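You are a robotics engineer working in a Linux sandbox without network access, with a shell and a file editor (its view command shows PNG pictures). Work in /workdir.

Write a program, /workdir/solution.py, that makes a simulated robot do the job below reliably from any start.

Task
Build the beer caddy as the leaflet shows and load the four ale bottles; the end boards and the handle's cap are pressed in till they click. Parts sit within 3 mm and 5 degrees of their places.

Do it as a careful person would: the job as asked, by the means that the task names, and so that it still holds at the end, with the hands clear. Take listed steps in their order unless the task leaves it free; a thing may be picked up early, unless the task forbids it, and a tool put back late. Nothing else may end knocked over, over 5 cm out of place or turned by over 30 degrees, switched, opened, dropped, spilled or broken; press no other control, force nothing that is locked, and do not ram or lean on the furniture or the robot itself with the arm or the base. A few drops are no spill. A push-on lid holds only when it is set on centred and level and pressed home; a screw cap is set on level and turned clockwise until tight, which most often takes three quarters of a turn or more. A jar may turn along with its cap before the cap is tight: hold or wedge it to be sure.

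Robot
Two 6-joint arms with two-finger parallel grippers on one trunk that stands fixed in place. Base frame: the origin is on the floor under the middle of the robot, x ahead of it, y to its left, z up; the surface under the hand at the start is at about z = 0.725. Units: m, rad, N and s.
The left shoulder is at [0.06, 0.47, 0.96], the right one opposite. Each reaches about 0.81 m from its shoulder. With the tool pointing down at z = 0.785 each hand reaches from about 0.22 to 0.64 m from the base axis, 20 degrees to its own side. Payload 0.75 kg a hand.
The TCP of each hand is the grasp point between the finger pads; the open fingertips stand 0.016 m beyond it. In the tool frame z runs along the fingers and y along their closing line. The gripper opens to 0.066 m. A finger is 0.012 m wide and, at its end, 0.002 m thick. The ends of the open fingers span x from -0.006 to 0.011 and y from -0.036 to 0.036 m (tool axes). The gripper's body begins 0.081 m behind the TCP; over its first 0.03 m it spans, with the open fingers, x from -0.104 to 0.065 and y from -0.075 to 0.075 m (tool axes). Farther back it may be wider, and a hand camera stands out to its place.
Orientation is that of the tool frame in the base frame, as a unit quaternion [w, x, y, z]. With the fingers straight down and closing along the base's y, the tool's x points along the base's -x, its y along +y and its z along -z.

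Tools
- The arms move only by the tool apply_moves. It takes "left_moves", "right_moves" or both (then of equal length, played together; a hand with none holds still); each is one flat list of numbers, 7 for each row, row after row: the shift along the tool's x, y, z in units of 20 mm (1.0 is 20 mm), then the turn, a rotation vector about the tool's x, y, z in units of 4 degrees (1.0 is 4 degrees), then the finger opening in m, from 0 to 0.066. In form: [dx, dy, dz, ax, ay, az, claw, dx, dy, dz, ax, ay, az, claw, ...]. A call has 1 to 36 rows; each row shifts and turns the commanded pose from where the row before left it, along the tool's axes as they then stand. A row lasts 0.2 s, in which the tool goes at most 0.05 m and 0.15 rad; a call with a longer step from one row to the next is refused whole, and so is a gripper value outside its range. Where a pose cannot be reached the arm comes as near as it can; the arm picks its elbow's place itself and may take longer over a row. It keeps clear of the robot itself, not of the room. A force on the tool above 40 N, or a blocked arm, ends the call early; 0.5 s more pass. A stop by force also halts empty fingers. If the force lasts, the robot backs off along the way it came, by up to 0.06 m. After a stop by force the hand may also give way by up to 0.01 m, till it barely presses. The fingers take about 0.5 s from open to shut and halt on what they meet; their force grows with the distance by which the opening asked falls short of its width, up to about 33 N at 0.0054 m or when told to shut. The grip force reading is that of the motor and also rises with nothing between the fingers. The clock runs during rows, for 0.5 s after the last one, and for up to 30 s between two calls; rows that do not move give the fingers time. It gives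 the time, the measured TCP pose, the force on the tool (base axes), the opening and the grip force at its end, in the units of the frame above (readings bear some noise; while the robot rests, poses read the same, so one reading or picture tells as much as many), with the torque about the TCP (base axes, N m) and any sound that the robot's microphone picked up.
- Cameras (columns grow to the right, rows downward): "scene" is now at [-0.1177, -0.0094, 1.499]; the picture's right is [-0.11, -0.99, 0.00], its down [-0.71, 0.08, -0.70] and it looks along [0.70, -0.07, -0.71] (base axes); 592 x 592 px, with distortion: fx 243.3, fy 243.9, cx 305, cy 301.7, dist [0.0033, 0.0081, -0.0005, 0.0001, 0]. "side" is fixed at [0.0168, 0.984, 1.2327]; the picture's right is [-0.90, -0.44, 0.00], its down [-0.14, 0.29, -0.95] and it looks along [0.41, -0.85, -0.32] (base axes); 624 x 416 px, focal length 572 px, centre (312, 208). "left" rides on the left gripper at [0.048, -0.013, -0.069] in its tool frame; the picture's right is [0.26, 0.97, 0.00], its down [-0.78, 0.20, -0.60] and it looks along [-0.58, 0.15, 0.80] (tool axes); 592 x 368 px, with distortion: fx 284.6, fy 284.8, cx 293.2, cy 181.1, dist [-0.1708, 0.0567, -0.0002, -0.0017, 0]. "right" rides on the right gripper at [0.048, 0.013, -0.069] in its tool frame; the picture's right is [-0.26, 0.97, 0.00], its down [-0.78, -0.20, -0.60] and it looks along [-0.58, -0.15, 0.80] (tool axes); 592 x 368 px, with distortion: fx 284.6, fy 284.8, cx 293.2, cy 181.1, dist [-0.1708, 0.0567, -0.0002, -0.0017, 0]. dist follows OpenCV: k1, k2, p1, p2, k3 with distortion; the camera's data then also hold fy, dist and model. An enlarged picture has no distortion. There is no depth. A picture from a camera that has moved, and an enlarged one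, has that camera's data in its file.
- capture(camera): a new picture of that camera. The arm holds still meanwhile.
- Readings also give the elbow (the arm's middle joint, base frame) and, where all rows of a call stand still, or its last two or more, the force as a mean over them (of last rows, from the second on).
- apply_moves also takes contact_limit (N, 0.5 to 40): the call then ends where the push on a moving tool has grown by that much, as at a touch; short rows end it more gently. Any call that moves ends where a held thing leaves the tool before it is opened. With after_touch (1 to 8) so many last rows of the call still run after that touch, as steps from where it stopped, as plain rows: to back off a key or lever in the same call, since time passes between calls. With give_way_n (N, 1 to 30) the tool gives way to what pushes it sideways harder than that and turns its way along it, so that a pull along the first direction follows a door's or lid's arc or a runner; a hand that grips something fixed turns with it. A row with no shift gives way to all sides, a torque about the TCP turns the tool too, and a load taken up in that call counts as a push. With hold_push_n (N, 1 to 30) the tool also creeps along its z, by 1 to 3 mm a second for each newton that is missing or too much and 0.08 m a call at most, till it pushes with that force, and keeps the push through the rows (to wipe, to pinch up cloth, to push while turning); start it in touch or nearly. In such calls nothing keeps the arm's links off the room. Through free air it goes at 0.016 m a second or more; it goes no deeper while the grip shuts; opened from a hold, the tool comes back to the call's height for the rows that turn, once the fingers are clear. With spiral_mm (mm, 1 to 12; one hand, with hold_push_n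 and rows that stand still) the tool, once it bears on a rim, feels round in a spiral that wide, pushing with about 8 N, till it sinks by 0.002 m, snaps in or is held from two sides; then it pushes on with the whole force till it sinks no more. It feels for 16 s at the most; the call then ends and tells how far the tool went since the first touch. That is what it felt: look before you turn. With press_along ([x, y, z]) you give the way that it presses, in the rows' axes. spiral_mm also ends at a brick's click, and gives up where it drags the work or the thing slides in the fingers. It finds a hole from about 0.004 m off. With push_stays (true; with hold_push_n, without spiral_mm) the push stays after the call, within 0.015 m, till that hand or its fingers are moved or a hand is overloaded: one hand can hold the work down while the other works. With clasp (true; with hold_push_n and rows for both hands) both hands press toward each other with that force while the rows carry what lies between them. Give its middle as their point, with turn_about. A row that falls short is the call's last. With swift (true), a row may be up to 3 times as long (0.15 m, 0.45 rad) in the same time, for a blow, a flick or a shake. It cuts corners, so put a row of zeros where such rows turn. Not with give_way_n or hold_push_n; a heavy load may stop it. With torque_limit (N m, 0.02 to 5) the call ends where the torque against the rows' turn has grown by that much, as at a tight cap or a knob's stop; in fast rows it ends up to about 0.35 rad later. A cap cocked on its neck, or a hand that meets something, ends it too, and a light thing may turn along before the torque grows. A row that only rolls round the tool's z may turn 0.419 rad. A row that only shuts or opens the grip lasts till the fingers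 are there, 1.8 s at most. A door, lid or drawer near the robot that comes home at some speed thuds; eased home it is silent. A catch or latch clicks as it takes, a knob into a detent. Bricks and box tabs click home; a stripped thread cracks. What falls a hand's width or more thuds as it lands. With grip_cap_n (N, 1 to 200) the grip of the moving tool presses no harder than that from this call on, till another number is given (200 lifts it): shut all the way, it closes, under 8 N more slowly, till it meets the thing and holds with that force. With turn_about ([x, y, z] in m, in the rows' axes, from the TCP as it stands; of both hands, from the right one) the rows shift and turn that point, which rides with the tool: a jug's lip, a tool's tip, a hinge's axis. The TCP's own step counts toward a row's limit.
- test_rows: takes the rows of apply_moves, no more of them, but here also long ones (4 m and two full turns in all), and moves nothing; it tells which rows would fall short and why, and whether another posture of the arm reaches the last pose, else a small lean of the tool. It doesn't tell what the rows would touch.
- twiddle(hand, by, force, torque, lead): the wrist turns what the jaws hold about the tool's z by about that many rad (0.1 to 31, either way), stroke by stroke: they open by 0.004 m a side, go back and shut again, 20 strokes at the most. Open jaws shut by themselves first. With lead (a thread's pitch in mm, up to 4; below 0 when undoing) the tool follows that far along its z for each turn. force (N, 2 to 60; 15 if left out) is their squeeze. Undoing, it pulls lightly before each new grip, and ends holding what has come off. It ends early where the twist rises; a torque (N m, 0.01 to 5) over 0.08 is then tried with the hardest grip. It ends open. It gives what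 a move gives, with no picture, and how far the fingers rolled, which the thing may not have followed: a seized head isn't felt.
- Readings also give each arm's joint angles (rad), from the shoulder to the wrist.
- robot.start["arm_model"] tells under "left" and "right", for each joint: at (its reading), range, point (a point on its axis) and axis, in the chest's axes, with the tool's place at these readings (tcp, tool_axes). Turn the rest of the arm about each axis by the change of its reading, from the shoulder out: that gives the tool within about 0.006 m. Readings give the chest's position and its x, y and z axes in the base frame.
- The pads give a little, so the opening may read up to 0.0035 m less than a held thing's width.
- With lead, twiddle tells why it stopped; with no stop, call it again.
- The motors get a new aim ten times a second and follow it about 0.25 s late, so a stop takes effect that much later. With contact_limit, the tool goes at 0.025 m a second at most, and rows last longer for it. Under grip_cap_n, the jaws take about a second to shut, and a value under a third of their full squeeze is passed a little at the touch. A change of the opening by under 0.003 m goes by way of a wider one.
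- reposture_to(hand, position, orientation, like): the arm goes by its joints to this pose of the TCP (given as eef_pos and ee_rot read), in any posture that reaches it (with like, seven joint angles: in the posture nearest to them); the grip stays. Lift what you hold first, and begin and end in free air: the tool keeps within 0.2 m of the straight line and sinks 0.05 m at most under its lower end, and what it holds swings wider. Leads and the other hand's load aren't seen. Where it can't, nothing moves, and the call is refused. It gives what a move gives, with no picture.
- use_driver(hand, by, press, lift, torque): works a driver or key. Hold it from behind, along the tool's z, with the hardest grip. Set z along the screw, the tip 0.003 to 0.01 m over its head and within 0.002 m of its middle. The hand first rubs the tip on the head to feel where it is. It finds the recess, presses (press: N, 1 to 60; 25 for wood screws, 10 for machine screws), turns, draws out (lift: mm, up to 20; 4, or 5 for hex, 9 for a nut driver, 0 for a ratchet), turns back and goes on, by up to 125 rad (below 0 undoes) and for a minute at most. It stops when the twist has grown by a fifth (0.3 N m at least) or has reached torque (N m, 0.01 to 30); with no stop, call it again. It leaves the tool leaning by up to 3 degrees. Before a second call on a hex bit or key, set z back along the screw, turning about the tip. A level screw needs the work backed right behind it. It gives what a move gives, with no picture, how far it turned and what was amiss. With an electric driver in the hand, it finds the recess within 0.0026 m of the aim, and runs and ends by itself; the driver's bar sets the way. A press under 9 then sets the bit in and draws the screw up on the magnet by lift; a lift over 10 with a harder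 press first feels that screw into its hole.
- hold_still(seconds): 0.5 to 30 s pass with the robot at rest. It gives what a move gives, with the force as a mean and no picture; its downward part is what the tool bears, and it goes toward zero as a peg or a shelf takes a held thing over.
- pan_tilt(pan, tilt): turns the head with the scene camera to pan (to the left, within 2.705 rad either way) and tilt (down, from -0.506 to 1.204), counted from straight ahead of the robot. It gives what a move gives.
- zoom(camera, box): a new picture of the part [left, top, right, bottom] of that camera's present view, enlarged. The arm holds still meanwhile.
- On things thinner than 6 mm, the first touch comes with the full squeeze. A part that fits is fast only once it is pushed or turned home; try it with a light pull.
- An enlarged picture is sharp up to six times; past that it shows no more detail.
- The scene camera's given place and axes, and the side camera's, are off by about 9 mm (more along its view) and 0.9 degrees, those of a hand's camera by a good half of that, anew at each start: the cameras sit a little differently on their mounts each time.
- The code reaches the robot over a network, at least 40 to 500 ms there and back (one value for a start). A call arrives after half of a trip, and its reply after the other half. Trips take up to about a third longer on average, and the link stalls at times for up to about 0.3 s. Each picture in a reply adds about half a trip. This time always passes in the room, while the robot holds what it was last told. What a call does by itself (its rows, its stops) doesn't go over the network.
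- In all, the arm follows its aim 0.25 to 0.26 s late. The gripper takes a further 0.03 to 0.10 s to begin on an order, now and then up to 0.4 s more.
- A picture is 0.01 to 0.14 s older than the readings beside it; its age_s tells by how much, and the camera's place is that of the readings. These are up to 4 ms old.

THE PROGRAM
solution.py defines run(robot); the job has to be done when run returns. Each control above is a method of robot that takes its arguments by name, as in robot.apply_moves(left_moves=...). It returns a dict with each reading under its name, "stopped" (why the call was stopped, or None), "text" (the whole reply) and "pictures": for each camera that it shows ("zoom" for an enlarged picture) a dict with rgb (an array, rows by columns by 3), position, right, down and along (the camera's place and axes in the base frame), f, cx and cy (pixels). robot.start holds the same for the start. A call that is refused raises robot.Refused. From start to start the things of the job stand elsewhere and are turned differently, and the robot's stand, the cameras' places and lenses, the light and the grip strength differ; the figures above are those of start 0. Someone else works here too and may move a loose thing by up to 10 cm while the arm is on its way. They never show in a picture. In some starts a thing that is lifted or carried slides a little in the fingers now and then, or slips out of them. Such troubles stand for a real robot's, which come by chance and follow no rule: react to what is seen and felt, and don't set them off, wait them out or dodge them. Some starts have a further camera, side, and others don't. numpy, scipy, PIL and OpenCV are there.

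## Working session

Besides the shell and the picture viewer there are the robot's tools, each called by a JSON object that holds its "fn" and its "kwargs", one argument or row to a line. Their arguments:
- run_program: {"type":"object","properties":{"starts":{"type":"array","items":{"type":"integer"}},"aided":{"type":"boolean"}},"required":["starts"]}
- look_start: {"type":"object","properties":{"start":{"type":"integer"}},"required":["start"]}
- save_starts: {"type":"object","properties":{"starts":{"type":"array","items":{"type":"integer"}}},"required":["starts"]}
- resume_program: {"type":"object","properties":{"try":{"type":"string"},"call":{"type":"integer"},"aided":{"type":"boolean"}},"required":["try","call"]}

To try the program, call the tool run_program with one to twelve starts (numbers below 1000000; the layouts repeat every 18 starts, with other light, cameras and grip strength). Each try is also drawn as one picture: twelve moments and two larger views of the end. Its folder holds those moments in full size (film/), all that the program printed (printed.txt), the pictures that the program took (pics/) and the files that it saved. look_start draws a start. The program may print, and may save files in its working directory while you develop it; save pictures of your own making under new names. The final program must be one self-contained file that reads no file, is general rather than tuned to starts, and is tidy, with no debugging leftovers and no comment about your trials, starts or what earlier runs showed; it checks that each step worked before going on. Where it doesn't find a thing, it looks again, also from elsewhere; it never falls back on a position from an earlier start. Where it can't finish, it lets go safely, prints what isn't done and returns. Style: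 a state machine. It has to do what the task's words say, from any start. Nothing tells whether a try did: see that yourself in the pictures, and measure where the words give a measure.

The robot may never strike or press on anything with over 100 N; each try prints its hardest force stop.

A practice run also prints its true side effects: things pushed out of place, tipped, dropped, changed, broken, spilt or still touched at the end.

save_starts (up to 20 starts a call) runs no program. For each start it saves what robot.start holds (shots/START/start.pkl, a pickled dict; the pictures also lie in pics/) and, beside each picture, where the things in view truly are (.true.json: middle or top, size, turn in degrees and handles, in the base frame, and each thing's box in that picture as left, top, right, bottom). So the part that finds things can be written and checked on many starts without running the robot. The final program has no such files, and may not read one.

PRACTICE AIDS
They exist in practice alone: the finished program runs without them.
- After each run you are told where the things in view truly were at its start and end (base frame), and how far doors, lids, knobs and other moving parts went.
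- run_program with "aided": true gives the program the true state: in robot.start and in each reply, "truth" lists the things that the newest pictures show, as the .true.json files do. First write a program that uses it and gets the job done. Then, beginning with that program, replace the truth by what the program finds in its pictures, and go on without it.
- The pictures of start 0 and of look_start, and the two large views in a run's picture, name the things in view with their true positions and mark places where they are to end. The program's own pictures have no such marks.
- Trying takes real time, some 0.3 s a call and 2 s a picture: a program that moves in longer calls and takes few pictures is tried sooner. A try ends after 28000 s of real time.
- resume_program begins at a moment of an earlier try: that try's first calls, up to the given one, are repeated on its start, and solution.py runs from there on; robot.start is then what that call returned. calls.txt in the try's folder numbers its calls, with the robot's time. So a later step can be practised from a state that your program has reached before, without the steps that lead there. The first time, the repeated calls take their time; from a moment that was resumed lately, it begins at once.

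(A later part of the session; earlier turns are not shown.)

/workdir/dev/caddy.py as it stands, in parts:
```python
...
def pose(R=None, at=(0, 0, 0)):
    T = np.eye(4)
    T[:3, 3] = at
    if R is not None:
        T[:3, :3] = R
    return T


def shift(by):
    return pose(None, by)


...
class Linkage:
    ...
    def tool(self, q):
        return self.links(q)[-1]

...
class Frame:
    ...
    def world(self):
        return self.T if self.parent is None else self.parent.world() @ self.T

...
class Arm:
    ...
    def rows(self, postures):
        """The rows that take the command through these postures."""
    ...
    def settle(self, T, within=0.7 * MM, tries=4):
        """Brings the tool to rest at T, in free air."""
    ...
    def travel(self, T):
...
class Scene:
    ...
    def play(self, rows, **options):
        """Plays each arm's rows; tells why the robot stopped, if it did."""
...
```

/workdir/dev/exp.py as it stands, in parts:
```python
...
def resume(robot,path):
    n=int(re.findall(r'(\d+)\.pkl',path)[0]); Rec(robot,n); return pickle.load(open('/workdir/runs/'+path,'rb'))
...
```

```bash
cd /workdir && cat src/f_arm.py src/g_scene.py
```

```text
# ---------------------------------------------------------------- the arms

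class Setback(Exception):
    """A step did not work."""


class Obstacles:
    """Hulls and balls that an arm has to keep clear of."""

    def __init__(self, hulls, balls=()):
        self.planes = np.float32(np.vstack(hulls))
        self.starts = np.cumsum([0] + [len(hull) for hull in hulls[:-1]])
        self.balls = np.reshape(balls, (-1, 4))

    def gaps(self, balls):
        """The free space round each ball, up to 5 cm."""
        centres, radii = np.float32(balls[..., :3].reshape(-1, 3)), balls[..., 3].ravel()
        gaps = radii + 0.05
        low, high = centres.min(0), centres.max(0)
        nearest = np.minimum(self.planes[:, :3] * low, self.planes[:, :3] * high).sum(1) + self.planes[:, 3]
        for hull, least in zip(np.split(self.planes, self.starts[1:]), np.maximum.reduceat(nearest, self.starts)):
            if least < 0.09:
                gaps = np.minimum(gaps, (hull[:, :3] @ centres.T + hull[:, 3:]).max(0))
        if len(self.balls):
            gaps = np.minimum(gaps, (cdist(centres, self.balls[:, :3]) - self.balls[:, 3]).min(1))
        return (gaps - radii).reshape(balls.shape[:-1])


class Arm:
    """One arm with its camera. Postures are joint readings; poses are true ones, as believed."""

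    PLAY = spread_of(0.6, 0.08)
    STICTION = np.array([3, 13, -10, 4, 5, 6]) * 1e-3

    def __init__(self, scene, side):
        start, belief = scene.robot.start, scene.belief
        self.scene, self.side, self.held = scene, side, None
        self.linkage = Linkage(start["arm_model"][side])
        self.root = shift(self.linkage.shoulder + start["chest position"])
        self.shoulder = Frame(belief, None, self.root, spread_of((6, 4, 2), 0.3))
        self.joints = Joints(belief, self.shoulder, self.linkage, np.array([0.7, 0.7, 0.7, 2.5, 3, 5]) * DEG)
        self.tool = Frame(belief, self.joints, np.eye(4), self.PLAY)
        self.fingers = Part(belief, "fingers", None, self.tool, spread=spread_of(0.5, 0.5))
        self.note(start)
        self.command, self.lead, self.claw = self.reading, np.zeros(6), OPEN
        picture = start["pictures"][side]
        self.lens, self.bulge = Lens(picture, 2), picture.get("dist", [0, 0])[:2]
        self.mount = inv(self.reading) @ lens_pose(picture)
        self.camera = Frame(belief, self.tool, self.mount, spread_of(4, 0.4))

    def note(self, reply):
        w, *axis = reply[self.side + "_ee_rot"]
        self.read(pose(rot(unit(axis) * 2 * np.arctan2(norm(axis), w)), reply[self.side + "_eef_pos"]))
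        self.width = reply[self.side + "_gripper_width"]
        self.force = np.array(reply.get(self.side + "_mean force", reply[self.side + "_ft_force"]))
        self.fingers.shape = finger_shape(round(self.width, 3))

    def read(self, reading):
        self.reading, self.q = reading, self.linkage.solve(inv(self.root) @ reading)
        kept = np.exp(-norm(self.q - self.joints.read))
        self.tool.fade(kept, self.PLAY)
        self.tool.T = blend(np.eye(4), self.tool.T, kept)
        self.joints.read = self.q
        self.joints.correct(0)

    def posture(self, T):
        return self.linkage.solve(inv(self.shoulder.T) @ T @ inv(self.tool.T)) - self.joints.offsets

    def pose_at(self, q):
        return self.shoulder.T @ self.linkage.tool(q + self.joints.offsets) @ self.tool.T

    def hand_balls(self, opening=None, load=None):
        if load is None:
            load = self.held.balls(self.held.T) if self.held else np.zeros((0, 4))
        fingers = self.fingers.shape if opening is None else finger_shape(round(opening, 3))
        return np.vstack([GRIPPER.balls, fingers.balls, np.reshape(load, (-1, 4))])

    def balls(self, postures, hand):
        """Balls round the forearm and the hand, for each posture."""
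        _, _, elbow, wrist, _, _, tool = self.linkage.links(postures + self.joints.offsets)
        along = np.linspace(0, 1, 9)[:, None]
        forearm = elbow[:, None, :3, 3] * (1 - along) + wrist[:, None, :3, 3] * along
        centres = np.concatenate([forearm, hand[:, :3] @ tool[:, :3, :3].swapaxes(1, 2) + tool[:, None, :3, 3]], 1)
        radii = np.broadcast_to(np.r_[np.full(9, 0.042), hand[:, 3]], centres.shape[:2])
        return np.dstack([apply(self.shoulder.T, centres), radii])

    def hulls(self, q=None):
        """What the arm hides from a camera."""
        links = self.linkage.links((self.q if q is None else q) + self.joints.offsets)
        return (placed(GRIPPER.hulls + self.fingers.shape.hulls, self.shoulder.T @ links[6])
                + placed(FOREARM.hulls, self.shoulder.T @ links[4]))

    def clearance(self, postures, obstacles, hand=None):
        """The least free space in each posture; negative where the arm can't take it."""
        hand = self.hand_balls() if hand is None else hand
        gaps = np.full(len(postures), -1.0)
        within = np.flatnonzero(self.linkage.slack(postures) > 0)
        for some in np.array_split(within, len(within) // 100 + 1) if len(within) else ():
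            gaps[some] = obstacles.gaps(self.balls(postures[some], hand)).min(1)
        return gaps

    def rows(self, postures):
        """The rows that take the command through these postures."""
        rows = []
        for T in self.root @ self.linkage.tool(np.array(postures) + self.lead):
            step = twist_of(inv(self.command) @ T)
            step /= max(1, norm(step[:3]) / 0.049, norm(step[3:]) / 0.148)
            rows.append([*step[:3] / 0.02, *step[3:] / (4 * DEG), self.claw])
            self.command = self.command @ nudge(step)
        return rows

    def aim(self):
        return self.linkage.solve(inv(self.root) @ self.command) - self.lead

    def follow(self, postures, **options):
        return self.scene.play({self: self.rows(postures)}, **options)

    def leg(self, a, b, pace, straight):
        """Postures from a to b that start and end gently; pace is the tool's way in a row."""
        A, B = self.linkage.tool(a), self.linkage.tool(b)
        way = max(norm(A[:3, 3] - B[:3, 3]), 0.36 * angle_between(A, B), 0.3 * np.abs(a - b).max())
        shares = ramp(way / pace)
        if not straight:
            return a + np.outer(shares, b - a)
        return self.linkage.solve(np.array([blend(A, B, share) for share in shares]))

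    def line(self, *poses, pace=0.012, **options):
        postures = [self.aim()]
        for T in poses:
            postures.extend(self.leg(postures[-1], self.posture(T), pace, True))
        if self.linkage.slack(np.array(postures)).min() < -0.09:
            raise Setback(f"the {self.side} arm can't reach")
        return self.follow(postures[1:], **options)

    def shiver(self, q):
        """Postures that swing round q and die down, which frees the joints from their friction."""
        swings = np.r_[np.linspace(3.6, 1, 12) * (-1) ** np.arange(12), 0, 0]
        return q + np.outer(swings, self.STICTION)

    def settle(self, T, within=0.7 * MM, tries=4):
        """Brings the tool to rest at T, in free air."""
        for _ in range(tries):
            if norm(twist_of(inv(T) @ self.tool.world()) * [1, 1, 1, 0.1, 0.1, 0.1]) < within:
                break
            q = self.posture(T)
            self.follow([*self.leg(self.aim(), q, 0.012, True), *self.shiver(q)])
            self.lead += q - self.q

    def grip(self, opening):
        self.claw = opening
        return self.follow([self.aim()] * 4)

    def route(self, goal, obstacles, margin):
        """Postures to the goal, over a random roadmap whose legs are checked when they are needed."""
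        random, hand = self.scene.belief.random, self.hand_balls()
        nodes = np.array([self.aim(), goal])
        needed = np.minimum(obstacles.gaps(self.balls(nodes, hand)) - 2 * MM, margin)
        ends, blocked = self.pose_at(nodes), []
        for scatter in (0.03, 0.05, 0.08, 0.1, 0.12):
            for _ in range(60):
                costs = cdist(nodes * [1, 1, 0.7, 0.5, 0.5, 0.4], nodes * [1, 1, 0.7, 0.5, 0.5, 0.4]) + 0.2
                for leg in blocked:
                    costs[leg] = costs[leg[::-1]] = 0
                following = dijkstra(costs, indices=1, return_predecessors=True)[1]
                if following[0] < 0:
                    break
                at, postures = 0, []
                while at != 1:
                    leg = at, following[at]
                    fine = self.leg(*nodes[[*leg]], 0.02, bool(self.held))
                    least = np.min([needed[end] if end < 2 else needed[0] * 0 + margin for end in leg], 0)
                    if (self.linkage.slack(fine).min() < -0.06 or np.abs(np.diff(fine, axis=0)).max() > 0.3
                            or (obstacles.gaps(self.balls(fine, hand)) < least).any()):
                        blocked.append(leg)
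                        break
                    postures.extend(self.leg(*nodes[[*leg]], 0.022 if self.held else 0.034, bool(self.held)))
                    at = following[at]
                else:
                    return postures
            vias = [blend(*ends, share) for share in np.clip(random.uniform(-0.4, 1.4, 200), 0, 1)]
            for T in vias:
                lean = random.normal(0, 4 * scatter, 3) * (Z if self.held else 1)
                T[:3, :3] = rot(lean * random.uniform()) @ T[:3, :3]
                T[:3, 3] += (random.normal(-0.6 * X, 1) * scatter + random.uniform(0, 0.25) * Z) * random.uniform()
            vias = self.posture(np.array(vias))
            nodes = np.vstack([nodes, vias[self.clearance(vias, obstacles) > margin + 3 * MM][:14]])
        return None

    def travel(self, T):
        obstacles = self.scene.obstacles(self)
        for margin in (0.02, 0.008):
            postures = self.route(self.posture(T), obstacles, margin)
            if postures:
                return self.follow(postures + postures[-1:] * 2)
        raise Setback(f"the {self.side} arm has no free way")


# ---------------------------------------------------------------- the scene

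class Scene:
    """The arms, the parts and the room, and the calls to the robot that keep them up to date."""

    def __init__(self, robot):
        self.robot, self.belief = robot, Belief()
        self.left, self.right = self.arms = Arm(self, "left"), Arm(self, "right")
        self.parts, self.room, self.heard = [], shift((0.31, 0.195, BENCH_Z)), ""

    def other(self, arm):
        return self.right if arm is self.left else self.left

    def add(self, name, parent, T, spread):
        self.parts.append(Part(self.belief, name, SHAPES[name], parent, T, spread))
        return self.parts[-1]

    def play(self, rows, **options):
        """Plays each arm's rows; tells why the robot stopped, if it did."""
        for first in range(0, max(map(len, rows.values())), 36):
            moves = {arm.side + "_moves": np.ravel(own[first:first + 36]).tolist() for arm, own in rows.items()}
            self.reply = reply = self.robot.apply_moves(**moves, **options)
            self.heard += reply["text"]
            for arm in self.arms:
                arm.note(reply)
            if reply["stopped"] or "out of reach" in reply["text"]:
                for arm in rows:
                    arm.command = arm.reading
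                return reply["stopped"] or "out of reach"
        return None

    def obstacles(self, arm, ignore=(), alone=False):
        hulls = placed(ROOM.hulls, self.room) + TRUNK.hulls
        for part in self.parts:
            if part is not arm.held and part not in ignore:
                hulls += part.hulls()
        other = self.other(arm)
        return Obstacles(hulls, () if alone else other.balls(other.q[None], other.hand_balls(load=())))

    def screens(self, arm):
        """All that may hide something from the arm's camera, apart from its own fingers."""
        return self.other(arm).hulls() + [hull for part in self.parts for hull in part.hulls()]

    def snap(self, arm, points=None, border=0.01):
        """A picture from the arm's camera, enlarged to these points."""
        lens, box = arm.lens, [0, 0, *arm.lens.size]
        if points is not None:
            seen = apply(inv(arm.camera.world()), points)
            depth = np.maximum(seen[:, 2:], 0.05)
            flat = np.clip(seen[:, :2] / depth, -1.2, 1.2)
            square = (flat ** 2).sum(1, keepdims=True)
            pixels = lens.f * flat * (1 + square * (arm.bulge[0] + square * arm.bulge[1])) + lens.centre
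            pixels = np.clip(pixels, 0, lens.size)
            scale = lens.f / np.median(depth)
            half = np.maximum(np.ptp(pixels, axis=0) / 2 + border * scale + 10, [0.06 * scale, 0.038 * scale])
            middle = (pixels.min(0) + pixels.max(0)) / 2
            box = np.clip([middle - half, middle + half], 0, lens.size).ravel()
        data = self.robot.zoom(camera=arm.side, box=[int(edge / 2) for edge in box])["pictures"]["zoom"]
        arm.read(lens_pose(data) @ inv(arm.mount))
        return Picture(data, arm.camera)

    def fit(self, arm, picture, parts, least=0.5):
        def hulls():
            if arm.fingers in parts:
                return []
            return placed(self.screens(arm) + arm.fingers.hulls(), inv(arm.camera.world()))
        return self.belief.fit(picture, parts, hulls, least)

    def look(self, arm, *parts):
        """Takes a picture of the parts and tells for each how well its edges are met."""
        points = np.vstack([apply(part.world(), part.shape.corners) for part in parts])
        doubt = max(norm(part.doubt(arm.camera)[:3]) for part in parts)
        picture = self.snap(arm, points, 0.004 + 2 * doubt)
        return [self.fit(arm, picture, [part]) for part in parts]

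    def vantage(self, arm, parts, focus, obstacles=None, distances=(0.17, 0.36), heights=(20, 75)):
        """The tool pose from which the parts, or the first against the second, are measured best."""
        random = self.belief.random
        bearing, roll = random.uniform(-np.pi, np.pi, (2, 3000))
        height = random.uniform(*heights, 3000) * DEG
        poses = np.tile(np.eye(4), (3000, 1, 1))
        poses[:, :3, :3] = Rotation.from_euler("ZYZ", np.c_[bearing, np.pi / 2 + height, roll]).as_matrix()
        poses[:, :3, 3] = focus - random.uniform(*distances, (3000, 1)) * poses[:, :3, 2]
        postures = np.vstack([arm.q, arm.posture(poses @ turn(-0.2 * X) @ inv(arm.camera.T))])
        postures = postures[(arm.linkage.slack(postures) > 0.05) & (np.abs(postures[:, 3]) < 2)]
        postures = postures[np.argsort(np.abs(postures - arm.q).max(1) + random.uniform(0, 2, len(postures)))][:400]
        postures = postures[arm.clearance(postures, obstacles or self.obstacles(arm)) > 0.03][:50]
        if not len(postures):
            raise Setback(f"the {arm.side} arm has no place to look from")
        screens, fingers = self.screens(arm), placed(arm.fingers.shape.hulls, inv(arm.camera.T))
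        wanted = np.hstack([sign * adjoint(shift(-focus) @ part.world()) for sign, part in zip((1, -1), parts)])
        wanted[3:] *= 0.08
        costs = []
        for q in postures:
            back = inv(arm.pose_at(q) @ arm.camera.T)
            outline = Outline(arm.lens, [part.shape for part in parts], [back @ part.world() for part in parts],
                              placed(screens, back) + fingers)
            normal = np.diag(np.tile(spread_of(5, 2), len(parts)) ** -2)
            if len(outline):
                normal += outline.information(outline.apart, outline.apart)[0]
            error = np.trace(wanted @ np.linalg.solve(normal, wanted.T))
            costs.append(np.log(error) / 2 + 0.15 * np.abs(q - arm.q).max())
        return arm.pose_at(postures[np.argmin(costs)])
```

```bash
cd /workdir && cat dev/harness.py dev/exp.py solution.py tools/build.py tools/last.sh
```

```text
import os; os.environ['OMP_NUM_THREADS']=os.environ['OPENBLAS_NUM_THREADS']='1'
import sys,pickle,time,re; sys.path.insert(0,'/workdir/dev')
import caddy
from caddy import *
cv2.setNumThreads(1)
try:
    import threadpoolctl; threadpoolctl.threadpool_limits(1)
except Exception: pass
np.set_printoptions(suppress=True,linewidth=200,precision=2)
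KNOWN=('stopped','text','time_s','pictures','truth','chest position','chest axes','head pan, tilt')
class Rec:
    """logs every call"""
    cur=None
    def __init__(s,robot,n0=0): s.r=robot; s.start=robot.start; s.Refused=robot.Refused; s.n=n0; s.t=0; s.truth=robot.start.get('truth'); s.f=open('log.pkl','wb'); Rec.cur=s; s.out=sys.stdout; sys.stdout=open('log.txt','w',1)
    def __getattr__(s,n):
        if n.startswith('__'): raise AttributeError(n)
        def f(**k):
            r=getattr(s.r,n)(**k); s.n+=1; s.t=r.get('time_s',s.t)
            if r.get('truth'): s.truth=r['truth']
            pickle.dump((s.n,n,k,{a:b for a,b in r.items() if a!='pictures'}),s.f); s.f.flush()
            ex={a:b for a,b in r.items() if a not in KNOWN and 'of its own' not in a and not re.match('(left|right)(_(eef|ee_|ft_|wrist_t|gripper_w|grasp_f|joint a|elbow|mean f)| joints allow)',a)}
            if ex or r.get('stopped'): print('   !! call',s.n,'t',s.t,r.get('stopped'),ex)
            return r
        return f
    def __reduce__(s): return (_cur,())
def _cur(): return Rec.cur
_run=Fit.run; VERBOSE=[True]
def run_fit(self):
    before=self.poses(); d0=[p.doubt(self.picture.camera) for p in self.parts]
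    share=_run(self); pic=self.picture; n=Rec.cur.n if Rec.cur else getattr(pic,'tag',0)
    if not hasattr(pic,'im'): pic.im=cv2.resize(pic.rgb[...,::-1],None,fx=2,fy=2,interpolation=cv2.INTER_CUBIC)
    if share is not None:
        for p,m in zip(self.outline.pixels,self.met): cv2.circle(pic.im,tuple(np.clip(np.rint(((p+.5)*2-.5)*16),-1e5,1e5).astype(int)),14,(0,255,0) if m>.5 else (0,0,255),-1,cv2.LINE_AA,4)
    os.makedirs('ov',exist_ok=True); cv2.imwrite('ov/%03d.jpg'%n,pic.im)
    if VERBOSE[0]: print('   fit',n,'+'.join(p.name for p in self.parts),'n',len(self.outline),'share',share and round(share,2),'z',round(norm(self.moved),1),'moved',twist_of(inv(before[0])@self.poses()[0])*1e3,'doubt',d0[0]*1e3)
    return share
Fit.run=run_fit
def save(obj,name=None):
    pickle.dump(obj,open('state_%s.pkl'%(name or Rec.cur.n),'wb')); print('saved state at call',Rec.cur.n,'t',Rec.cur.t,'cpu',round(time.process_time()))
def truth_objs(things):
    import vis0; return vis0.truth_objs(things)
def load(p):
    o=[]
    with open(p,'rb') as f:
        while True:
            try: o.append(pickle.load(f))
            except EOFError: return o
from harness import *
def boot(robot):
    robot=Rec(robot); S=Scene(robot)
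    for k,T in truth_objs(robot.start['truth']):
        p=S.add(k,None,T,spread_of((1,1,.3),(.1,.1,.5)) if k not in('handle','rack') else spread_of(4,1))
        if k=='handle': p.T=p.T@shift(Z*-.004)
    for a in S.arms: a.line(shift(Z*.07)@a.tool.world(),pace=.03)
    return S
def get(S,n): return sorted([p for p in S.parts if p.name==n],key=lambda p:p.world()[0,3])
def centre(p): c=apply(p.world(),p.shape.corners); return (c.min(0)+c.max(0))/2
def see(S,a,*parts,focus=None,**k):
    a.travel(S.vantage(a,parts[:2],centre(parts[0]) if focus is None else focus,**k)); return S.look(a,*parts)
def resume(robot,path):
    n=int(re.findall(r'(\d+)\.pkl',path)[0]); Rec(robot,n); return pickle.load(open('/workdir/runs/'+path,'rb'))
def pinch(at,closing,down,tilt):
    z=rot(np.array(closing)*tilt*DEG)@down
    return pose(np.array([np.cross(closing,z),closing,z]).T,np.array(at)*MM)
def rate(S,a,part,grips,dest,opening,lift):
    grips=np.array(grips); hand=a.hand_balls(opening,()); src=part.world(); g=np.full(len(grips),1.); keep=part.parent,part.T
    for T in (src,dest):
        part.parent,part.T=None,T; ob=S.obstacles(a,[part]*(part.name=='base'),alone=True)
        for back in(0,.02,.04): g=np.minimum(g,a.clearance(a.posture(T@grips@shift(-Z*back)),ob,hand))
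        g=np.minimum(g,a.clearance(a.posture(shift(Z*lift)@T@grips),S.obstacles(a,[part],True),hand))
    part.parent,part.T=keep
    return g
def show(S,a,tag=''):
    print(tag,'t',Rec.cur.t,'call',Rec.cur.n,'tcp',a.tool.world()[:3,3]*1e3,'F',a.force,'M',S.reply[a.side+'_wrist_torque'],'w',a.width*1e3,'gf',S.reply[a.side+'_grasp_force'],'cmd-read',(a.aim()-a.q)*1e3)
def home(a): s=1 if a.side=='left' else -1; a.travel(pose(rot(-Z*s*.5)@rot(Y*2.9),(.33,.33*s,1.08)))

def grab(S,a,part,G,opening,back=.04,close=0):
    a.claw=opening; a.travel(part.world()@G@shift(-Z*back)); a.settle(part.world()@G@shift(-Z*back),1.5*MM,1)
    a.line(part.world()@G); show(S,a,'at'); print('  err',twist_of(inv(part.world()@G)@a.tool.world())*1e3)
    a.grip(close); show(S,a,'shut'); part.attach(a.tool); part.loosen(spread_of(1.5,2),G); a.held=part
def drop(S,a,opening,back=.04,parent=None):
    part=a.held; a.grip(opening); part.attach(parent); part.loosen(spread_of(1.5,1.5)); a.held=None; a.line(a.tool.world()@shift(-Z*back)); a.claw=OPEN
def put(a,T): return T@inv(a.held.T)
class Fake:
    Refused=KeyError
    def __init__(s): s.start={}; s.S=None; s.t=0
    def apply_moves(s,**k):
        s.t+=max(len(v) for n,v in k.items() if 'moves' in n)/35+1
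        r=dict(stopped=None,text='',time_s=round(s.t,1))
        for a in s.S.arms:
            x,y,z,w=Rotation.from_matrix(a.command[:3,:3]).as_quat(); p=a.side
            r.update({p+'_ee_rot':[w,x,y,z],p+'_eef_pos':a.command[:3,3].copy(),p+'_gripper_width':max(a.claw,.012),p+'_ft_force':[0,0,0],p+'_wrist_torque':[0,0,0],p+'_grasp_force':0})
        return r
Arm.lead=np.zeros(6)
import sys; sys.path.insert(0,'/workdir/dev')
from exp import *
def run(robot):
    S=resume(robot,'014_start0/state_61.pkl'); L,R=S.arms
    L.settle(shift(Z*.04)@L.tool.world(),tries=2); R.travel(pose(rot(Z*.6)@rot(Y*2.7),(.30,-.3,.98))); R.settle(R.tool.world(),0,2)
    q0={a:a.q.copy() for a in S.arms}; rs=np.random.default_rng(0); D=[]
    def go(seq):
        b={a:(a.aim(),a.q.copy()) for a in S.arms}; S.play({a:a.rows(seq[a]) for a in S.arms}); D.append([(b[a][0],b[a][1],np.array(seq[a]),a.q.copy(),Rec.cur.t) for a in S.arms])
    A=np.array([12,45,35,20,20,25])*1e-3
    for i in range(110):
        seq={}
        for a in S.arms:
            sg=np.sign(q0[a]-a.q+rs.normal(0,.002,6)); amp=sg*A*rs.uniform(.15,1,6)
            seq[a]=[a.q+amp,a.q] if i<45 else [a.q+amp*.7]*2+[a.q] if i<80 else [a.q+amp*.6]*2
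        go(seq)
    pickle.dump(D,open('id.pkl','wb'))
import glob
open('/workdir/dev/caddy.py','w').write(''.join(open(f).read() for f in sorted(glob.glob('/workdir/src/*.py'))))
d=$(ls -d /workdir/runs/* | tail -1); echo $d; cut -c1-${1:-230} $d/log.txt
```

```bash
cd /workdir; rm -f dev/fdata.pkl dev/fit1.pkl dev/fit2.pkl dev/fit3.pkl; df -h . | tail -1; cat dev/lay.py; python3 dev/lay.py; sed -n 1,30p runs/015_start0/calls.txt | cut -c1-260; ls runs/008_start7 runs/015_start0
```

```text
/dev/vda        252G  1.9G   80G   3% /
import pickle,numpy as np,json,glob
def things(s):
    th={}
    for f in glob.glob(f'/workdir/shots/{s}/pics/*.true.json'):
        for x in json.load(open(f))['things']: th[(x['name'],tuple(x['centre']))]=x
    return list(th.values())
ref={'mill hopper':(.44,-.425),'mill spindle':(.565,-.43),'butter board':(.39,.445),'whole butter stick':(.39,.4),'steel mixing bowl':(.8,-.22),'microwave dish':(.49,.445),'mill drawer':(.428,-.52)}
def stand(s):
    for t in things(s):
        if t['name'] in ref: return np.array(t['centre'][:2])-ref[t['name']]
if __name__=='__main__':
    seen={}
    for s in range(18):
        o=stand(s); line=''
        for t in sorted(things(s),key=lambda t:t['name']):
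            c=np.array(t['centre'][:2])-(o if o is not None else 0)
            if t['name'] in('caddy base','parts rack','leaflet'): line+=' %s(%.0f,%.0f,%.0f)'%(t['name'][-4:],*(c*1e3),t['yaw'])
            if t['name'] in('ale bottle','handle end cap'): line+=' %s(%.0f,%.0f)'%(t['name'][0],*(c*1e3))
            seen[t['name']]=(np.round(c,3),t['size'],t['foot_top_z'],t['tilt'])
            if s in(9,17) and t['name']=='caddy base': print(t)
        print(s,None if o is None else np.round(o,2),line)
    for k,v in seen.items(): print(k,*v)
0 [0. 0.]  a(435,-204) a(455,-314) a(539,-200) a(582,-294) base(505,-47,-89) h(367,-261) rack(495,195,-89)
1 [-0.05 -0.05]  a(403,-203) a(408,-298) a(579,-229) a(531,-321) base(524,-34,-90) h(366,-29) flet(727,-15,-92) rack(473,207,-88)
2 [0. 0.]  a(475,-204) a(454,-312) a(354,-67) a(555,-315) base(514,-49,-91) h(379,-216) rack(464,200,-89)
3 [-0.05  0.05]  a(481,-239) a(428,-338) a(565,-344) a(365,-204) base(498,-35,-84) h(344,-355) flet(731,-62,-91)
4 [-0.1   0.15]  a(464,-226) a(549,-321) a(559,-213) a(353,-378) base(513,-46,-92) h(368,-201) rack(485,194,-88)
5 [-0.05  0.05]  a(363,-148) a(351,-333) a(575,-199) a(487,-252) base(526,-34,-89) h(391,-223) flet(719,-37,-90) rack(463,188,-90)
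6 [-0.05  0.  ]  a(346,-5) a(363,-107) a(517,-211) a(469,-332) base(521,-29,-94) h(414,-226) rack(480,202,-90)
7 [0. 0.]  a(391,-219) a(479,-319) a(549,-206) a(599,-333) base(513,-34,-91) h(472,-182) rack(498,198,-89)
8 [-0.05 -0.05]  a(584,-251) a(491,-317) a(385,-216) a(361,-99) base(519,-56,-91) h(495,-208) flet(725,-31,-90) rack(489,193,-93)
{'name': 'caddy base', 'centre': [0.432, 0.051, 0.736], 'size': [0.2, 0.19, 0.022], 'yaw': 0.0, 'tilt': 0, 'foot_top_z': [0.725, 0.747], 'box': [-19, -17, 178, 127]}
9 [-0.05  0.1 ]  a(444,-227) a(433,-316) a(572,-199) a(589,-315) base(482,-49,0) h(364,-274) flet(709,-30,-90) rack(487,200,-90)
10 [-0.05  0.05]  a(369,-133) a(478,-324) a(444,-217) a(544,-190) base(521,-28,-88) h(371,-294) flet(732,-21,-90) rack(475,193,-88)
11 [0.  0.1]  a(401,-196) a(565,-291) a(570,-188) a(420,-339) base(515,-35,-90) h(469,-208) rack(470,197,-87)
12 [-0.05  0.  ]  a(539,-211) a(418,-239) a(359,-114) a(632,-345) base(527,-53,-94) h(403,-327) rack(472,193,-86)
13 [ 0.   -0.05]  a(460,-223) a(438,-312) a(564,-208) a(610,-346) base(483,-39,-91) h(341,17)
14 [ 0.05 -0.05]  a(460,-196) a(395,-297) a(557,-214) a(587,-337) base(513,-37,-92) h(374,8) rack(468,192,-95)
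15 [0.  0.1]  a(453,-303) a(363,-44) a(511,-206) a(602,-345) base(529,-38,-92) h(396,-133) rack(484,195,-89)
16 [0.   0.15]  a(390,-329) a(506,-216) a(371,17) a(403,-238) base(515,-35,-90) h(363,-135) flet(728,-6,-93) rack(486,207,-92)
{'name': 'caddy base', 'centre': [0.411, -0.049, 0.736], 'size': [0.2, 0.19, 0.022], 'yaw': 85.0, 'tilt': 0, 'foot_top_z': [0.725, 0.747], 'box': [84, -20, 265, 159]}
17 [-0.1  0. ]  a(461,-212) a(399,-322) a(568,-224) a(571,-334) base(511,-49,85) h(348,-29) rack(481,190,-94)
ale bottle [ 0.571 -0.334] [0.06, 0.06, 0.206] [0.725, 0.931] 0
caddy base [ 0.511 -0.049] [0.2, 0.19, 0.022] [0.725, 0.747] 0
caddy end board [0.583 0.182] [0.012, 0.19, 0.208] [0.733, 0.941] 0
caddy handle [0.386 0.192] [0.03, 0.03, 0.207] [0.733, 0.768] 90
caddy slat [0.486 0.189] [0.2, 0.008, 0.04] [0.733, 0.773] 0
handle end cap [ 0.348 -0.029] [0.03, 0.03, 0.019] [0.725, 0.744] 0
mill drawer [ 0.428 -0.52 ] [0.07, 0.103, 0.042] [0.725, 0.767] 0
mill hopper [ 0.44  -0.425] [0.058, 0.058, 0.055] [0.725, 0.78] 0
mill spindle [ 0.565 -0.43 ] [0.024, 0.024, 0.121] [0.731, 0.852] 0
parts rack [0.481 0.19 ] [0.2, 0.25, 0.04] [0.725, 0.765] 0
spindle rest [ 0.565 -0.43 ] [0.06, 0.06, 0.016] [0.725, 0.741] 0
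leaflet [ 0.728 -0.006] [0.46, 0.16, 0.209] [0.725, 0.934] 0
steel mixing bowl [ 0.8  -0.22] [0.26, 0.256, 0.125] [1.05, 1.175] 0
butter board [0.39  0.445] [0.235, 0.058, 0.006] [0.725, 0.731] 0
whole butter stick [0.39 0.4 ] [0.12, 0.032, 0.032] [0.731, 0.763] 0
egg [0.757 0.348] [0.043, 0.043, 0.057] [1.046, 1.106] 94
microwave dish [0.49  0.445] [0.206, 0.072, 0.046] [0.725, 0.771] 0
side plate [0.765 0.35 ] [0.2, 0.197, 0.02] [1.05, 1.07] 0
burr ring [ 0.565 -0.525] [0.036, 0.036, 0.02] [0.725, 0.745] 0
salt mill base [ 0.55  -0.645] [0.116, 0.116, 0.082] [0.725, 0.807] 0
1 1.8 s apply_moves
2 3.5 s apply_moves
3 7.1 s apply_moves
4 9.8 s apply_moves
5 13.3 s apply_moves
6 13.5 s zoom
7 13.8 s zoom
8 18.0 s apply_moves
9 18.2 s zoom
10 18.4 s zoom
11 21.4 s apply_moves
12 21.6 s zoom
13 21.9 s zoom
14 26.4 s apply_moves
15 29.3 s apply_moves
16 29.5 s zoom
17 29.9 s zoom
18 33.2 s apply_moves
19 33.3 s zoom
20 33.6 s zoom
21 36.9 s apply_moves
22 37.0 s zoom
23 37.3 s zoom
24 42.1 s apply_moves
25 46.9 s apply_moves
26 51.0 s apply_moves
27 52.9 s apply_moves
28 54.5 s apply_moves
29 56.4 s apply_moves
30 60.4 s apply_moves
runs/008_start7:
calls.txt
film
film.png
log.pkl
pics
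printed.txt
solution.py

runs/015_start0:
calls.txt
film
film.png
id.pkl
log.pkl
log.txt
pics
printed.txt
solution.py
```

View /workdir/start0/pics/000_scene.png

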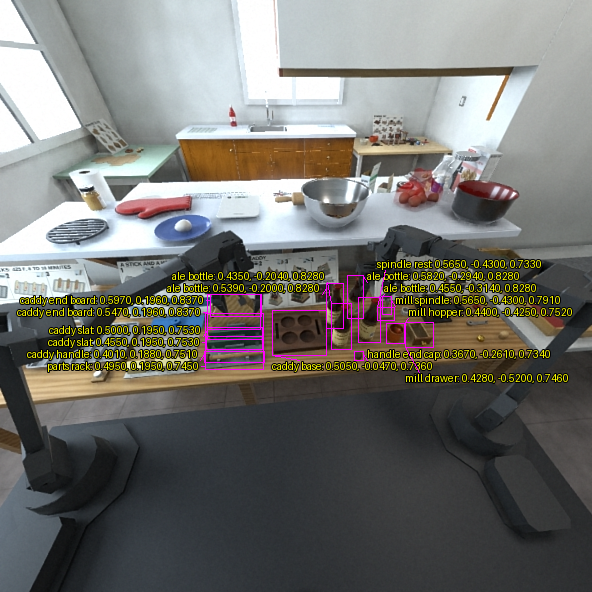

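```bash
cd /workdir && cat runs/008_start7/solution.py | head -60; cat dev/g1.py dev/g2.py; cat dev/kin0.py | head -90
```

```text
import sys; sys.path.insert(0,'/workdir/dev')
from kin0 import *
def run(robot):
    robot=Rec(robot); a=Arm(robot,'left'); kin=a.kin
    def st(tag,r): robot.note('tag',tag); robot.zoom(camera='left',box=[150,20,450,206])
    T0=pose(rot([0,0,-.5])@rot([0,-.3,0])@DOWN,[0.40,0.05,0.97]); r=a.go(T0,wait=3); q0=kin.ik(T0,read_q(r,'left')); st('start',r)
    sg=np.array([1,1,-1,1,1,1])
    for k in [3,6,9,12,15,16,17,18,19,20,17,14,11,8,5,2,-1,-4,-7,-10,-11,-12,-13]: st('ramp',a.go(kin.fk(q0+sg*k/1e3),wait=1))
    st('wait',robot.hold_still(seconds=3));st('wait',robot.hold_still(seconds=3))
    A=np.array([.003,.013,.010,.004,.005,.006])
    for k0,k1,n,hold in ((4,1,12,1),(3,1.2,20,1),(2,.8,10,2)):
        for g in (1,-1,1):
            st(f'dither{k0}',a.go(kin.fk(q0+g*sg*.03),kin.fk(q0+g*sg*.03),*[kin.fk(q0+sg*A*(-1)**i*(k0+(k1-k0)*i/(n-1))) for i in range(n) for h in range(hold)],T0))
    for j in range(6):
        for g in (1,-1):
            e=np.eye(6)[j]*.04*g; st(f'j{j} from {g}',a.go(kin.fk(q0+e),kin.fk(q0+e),kin.fk(q0+e/2),T0,wait=2))
from vis0 import *
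L=load('/workdir/runs/009_start7/log.pkl'); ALL=pickle.load(open('fit2.pkl','rb')); Cs=[v['C'] for v in ALL[7][1] if v['cam']=='side'][0]; ims=[]
for n,k,r in L[1:]:
    if n=='apply_moves': last=r
    if n=='zoom' and k['camera']=='side':
        pic=Pic(r['pictures']['zoom']); pic.C=Cs; T=read_pose(last,'left'); e=tf(inv(T),Cs[:3,3]); print(e)
        ims.append(rectify(pic,T,[0,0,0],X if abs(e[1])>abs(e[0]) else Y,-Z,(-130,110),(-30,250),2,.5,20))
cv2.imwrite('/workdir/pics/m.png',np.hstack(ims))
from vis0 import *
import json
ALL=pickle.load(open('fit2.pkl','rb')); objs,V,start=ALL[7]
Cs=[v['C'] for v in V if v['cam']=='scene' and v['kind']=='zoom'][0]
def ld(n):
    p=json.load(open(f'/workdir/runs/003_start7/pics/{n:03d}_zoom.json')); p['rgb']=cv2.imread(f'/workdir/runs/003_start7/pics/{n:03d}_zoom.png')[...,::-1]; pic=Pic(p); pic.C=Cs; return pic
def P(v): pic=Pic(v['p']); pic.C=v['C']; return pic
side=[v for v in V if v['cam']=='side']; ims=[]
B=[T for k,T in objs if k=='bottle'][0]; pic=P(side[0]); d=unit((B[:3,3]-pic.C[:3,3])*[1,1,0])
ims.append(rectify(pic,B,[0,0,0],np.cross(d,Z),Z,(-40,40),(-10,215),3))
R=[T for k,T in objs if k=='rack'][0]
ims.append(rectify(ld(7),R,[0,0,20],-Y,X,(-70,70),(-130,95),3))
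ims.append(rectify(ld(7),R,[0,0,40],-Y,X,(-50,50),(-130,95),3))
top=np.hstack(ims); I=np.eye(4)
a=rectify(P(V[0]),I,[0,0,725],-Y,X,(-450,450),(250,812),.6,.8,50); sc=[v for v in V if v['cam']=='scene'][0]; sc['C']=Cs
b=rectify(P(sc),I,[0,0,1050],-Y,X,(-450,450),(400,962),.6,1.5,50)
ab=cv2.resize(np.vstack([a,b]),(540,675))
cv2.imwrite('/workdir/pics/m2.png',np.hstack([top,ab]))
import numpy as np, pickle, cv2
from scipy.spatial.transform import Rotation as Rot
def rot(v): return cv2.Rodrigues(np.asarray(v,float))[0]
def rotvec(R): return Rot.from_matrix(R).as_rotvec()
def pose(R=None,p=(0,0,0)):
    T=np.eye(4); T[:3,3]=p
    if R is not None: T[:3,:3]=R
    return T
def inv(T): return pose(T[:3,:3].T,-T[:3,:3].T@T[:3,3])
def read_pose(r,s):
    w,x,y,z=r[s+'_ee_rot']; return pose(Rot.from_quat([x,y,z,w]).as_matrix(),r[s+'_eef_pos'])
def read_q(r,s): return np.delete(np.array(r[s+'_joint angles']),2)
def cam_pose(p):
    R=np.array([p['right'],p['down'],p['along']]).T
    u,_,vt=np.linalg.svd(R); return pose(u@vt,p['position'])
DOWN=np.diag([-1.,1,-1])
class Kin:
    def __init__(s,start,side):
        m=start['arm_model'][side]; k=[0,1,3,4,5,6]
        C=np.array(start['chest position'])
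        s.at=np.array(m['at'])[k]; s.rng=np.array(m['range'])[k]
        s.pt=np.array(m['point'])[k]+C; s.ax=np.array(m['axis'])[k]; s.ax/=np.linalg.norm(s.ax,axis=1)[:,None]
        R=np.array(m['tool_axes']).T; u,_,vt=np.linalg.svd(R)
        s.T0=pose(u@vt,np.array(m['tcp'])+C)
    def fk(s,q,full=False):
        T=np.eye(4); A=[];P=[]
        for j in range(6):
            A.append(T[:3,:3]@s.ax[j]); P.append(T[:3,:3]@s.pt[j]+T[:3,3])
            R=rot(s.ax[j]*(q[j]-s.at[j])); T=T@pose(R,s.pt[j]-R@s.pt[j])
        T=T@s.T0
        if not full: return T
        A=np.array(A);P=np.array(P)
        return T,np.vstack([np.cross(A,T[:3,3]-P).T,A.T]),A,P
    def ik(s,T,q):
        q=np.array(q,float)
        for i in range(60):
            F,J,_,_=s.fk(q,True)
            e=np.r_[T[:3,3]-F[:3,3],rotvec(T[:3,:3]@F[:3,:3].T)]
            if np.abs(e).max()<1e-6: return q
            d=np.linalg.solve(J.T@J+1e-6*np.eye(6),J.T@e); q+=d*min(1,0.4/np.abs(d).max())
        return None
class Rec:
    def __init__(s,robot): s.r=robot; s.start=robot.start; s.Refused=robot.Refused; s.f=open('log.pkl','wb'); pickle.dump(('start',{},robot.start),s.f)
    def __getattr__(s,n):
        def f(**k):
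            r=getattr(s.r,n)(**k); pickle.dump((n,k,r),s.f); s.f.flush(); return r
        return f
    def note(s,n,k): pickle.dump((n,k,None),s.f); s.f.flush()
def load(p):
    o=[]
    with open(p,'rb') as f:
        while True:
            try: o.append(pickle.load(f))
            except EOFError: return o
class Arm:
    def __init__(s,robot,side):
        s.robot=robot; s.side=side; s.cmd=read_pose(robot.start,side); s.claw=0.066; s.kin=Kin(robot.start,side); s.last=robot.start
        if side in robot.start['pictures']: s.cam=inv(s.cmd)@cam_pose(robot.start['pictures'][side])
    def rows(s,Ts,step=0.04,turn=0.13):
        out=[]; T=s.cmd
        for G in Ts:
            d=G[:3,3]-T[:3,3]; w=rotvec(T[:3,:3].T@G[:3,:3]); n=max(1,int(np.ceil(max(np.linalg.norm(d)/step,np.linalg.norm(w)/turn))))
            for i in range(n):
                out.append(np.r_[T[:3,:3].T@d/n/0.02,w/n/np.radians(4),s.claw]); T=pose(T[:3,:3]@rot(w/n),T[:3,3]+d/n)
        return out,T
    def go(s,*Ts,step=0.04,turn=0.13,wait=0,**k):
        rows,T=s.rows(Ts,step,turn); rows+=[np.r_[np.zeros(6),s.claw]]*wait
        for i in range(0,len(rows),36):
            r=s.robot.apply_moves(**{s.side+'_moves':[float(x) for x in np.ravel(rows[i:i+36])]},**k)
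            if r['stopped']: print('STOP',r['stopped'])
        s.cmd=T; s.last=r; s.robot.note('cmd',{'side':s.side,'T':T}); return r
def project(p,X):
    C=cam_pose(p); Y=(np.atleast_2d(X)-C[:3,3])@C[:3,:3]; x,y=Y[:,0]/Y[:,2],Y[:,1]/Y[:,2]
    if 'dist' in p:
        k1,k2,p1,p2,k3=p['dist']; r=x*x+y*y; g=1+r*(k1+r*(k2+r*k3))
        x,y=x*g+2*p1*x*y+p2*(r+2*x*x),y*g+p1*(r+2*y*y)+2*p2*x*y
    return np.c_[p['f']*x+p['cx'],p.get('fy',p['f'])*y+p['cy']]
def look(cam,eye,tgt,roll=0):
    z=np.array(tgt)-eye; z/=np.linalg.norm(z)
    yaw=np.arctan2(z[1],z[0])
    R0=rot([0,0,yaw])@DOWN@cam[:3,:3]
    a=np.cross(R0[:,2],z); R=rot(z*roll)@rot(a/np.linalg.norm(a)*np.arccos(R0[:,2]@z))@R0
    return pose(R,eye)@inv(cam)
```

```bash
cd /workdir && cat > solution.py <<'E'
import sys; sys.path.insert(0,'/workdir/dev')
from exp import *
def run(robot):
    S=resume(robot,'014_start0/state_61.pkl'); L,R=S.arms
    L.settle(shift(Z*.04)@L.tool.world(),tries=2); R.travel(pose(rot(Z*.6)@rot(Y*2.7),(.30,-.3,.98))); R.settle(R.tool.world(),0,2)
    np.set_printoptions(precision=1)
    for j,st,n in ((0,.5,24),(1,-1,36),(4,1,24),(3,1,24)):
        a0={a:a.aim() for a in S.arms}; q0={a:np.delete(S.reply[a.side+'_joint angles'],2) for a in S.arms}; p0={a:a.reading[:3,3].copy() for a in S.arms}
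        for i in list(range(1,n+1)):
            S.play({a:a.rows([a0[a]+np.eye(6)[j]*st*i*1e-3]) for a in S.arms})
            print(j,st*i,*[x for a in S.arms for x in((np.delete(S.reply[a.side+'_joint angles'],2)-q0[a])*1e3,(a.reading[:3,3]-p0[a])*1e3)])
    print(S.reply['text'])
E
```

```text
(no output)
```

{"fn": "resume_program", "kwargs": {
  "try": "014_start0",
  "call": 61,
  "aided": true
}}

```text
start 0: the program ran to its end; ended at 273 s after 113 calls; force stops 0; side effects: caddy end is still touched; picture: runs/016_start0/film.png
truly, at the start (base frame, m): caddy base middle [0.505, -0.047, 0.736], turned -89.0 degrees; caddy slat middle [0.455, 0.195, 0.753], turned -89.0 degrees; caddy slat middle [0.5, 0.195, 0.753], turned -89.0 degrees; caddy handle middle [0.401, 0.188, 0.751], turned 1.0 degrees; ale bottle middle [0.435, -0.204, 0.828], turned -90.0 degrees; ale bottle middle [0.455, -0.314, 0.828], turned -164.0 degrees; ale bottle middle [0.539, -0.2, 0.828], turned -94.0 degrees; ale bottle middle [0.582, -0.294, 0.828], turned -174.0 degrees; caddy end board middle [0.547, 0.196, 0.837], turned 1.0 degrees; caddy end board middle [0.597, 0.196, 0.837], turned 1.0 degrees; handle end cap middle [0.367, -0.261, 0.734], turned 41.0 degrees; mill hopper middle [0.44, -0.425, 0.752], turned -90.0 degrees; mill spindle middle [0.565, -0.43, 0.791], turned -90.0 degrees; spindle rest middle [0.565, -0.43, 0.733], turned -90.0 degrees; parts rack middle [0.495, 0.195, 0.745], turned -89.0 degrees; mill drawer middle [0.428, -0.52, 0.746], turned -90.0 degrees
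truly, at the end (base frame, m): caddy base middle [0.412, -0.027, 0.736], turned -90.0 degrees; caddy slat middle [0.455, 0.195, 0.753], turned -89.0 degrees; caddy slat middle [0.5, 0.195, 0.753], turned -89.0 degrees; caddy handle middle [0.401, 0.188, 0.751], turned 1.0 degrees; ale bottle middle [0.435, -0.204, 0.828], turned -90.0 degrees; ale bottle middle [0.455, -0.314, 0.828], turned -164.0 degrees; ale bottle middle [0.539, -0.2, 0.828], turned -94.0 degrees; ale bottle middle [0.582, -0.294, 0.828], turned -174.0 degrees; caddy end board middle [0.406, 0.054, 0.91], turned 91.0 degrees; caddy end board middle [0.597, 0.196, 0.837], turned 1.0 degrees; handle end cap middle [0.367, -0.261, 0.734], turned 41.0 degrees; parts rack middle [0.495, 0.195, 0.745], turned -89.0 degrees; mill hopper middle [0.44, -0.425, 0.752], turned -90.0 degrees; mill drawer middle [0.428, -0.52, 0.746], turned -90.0 degrees; mill spindle middle [0.565, -0.43, 0.791], turned -90.0 degrees; leaflet middle [0.726, -0.018, 0.83], turned -88.0 degrees
```

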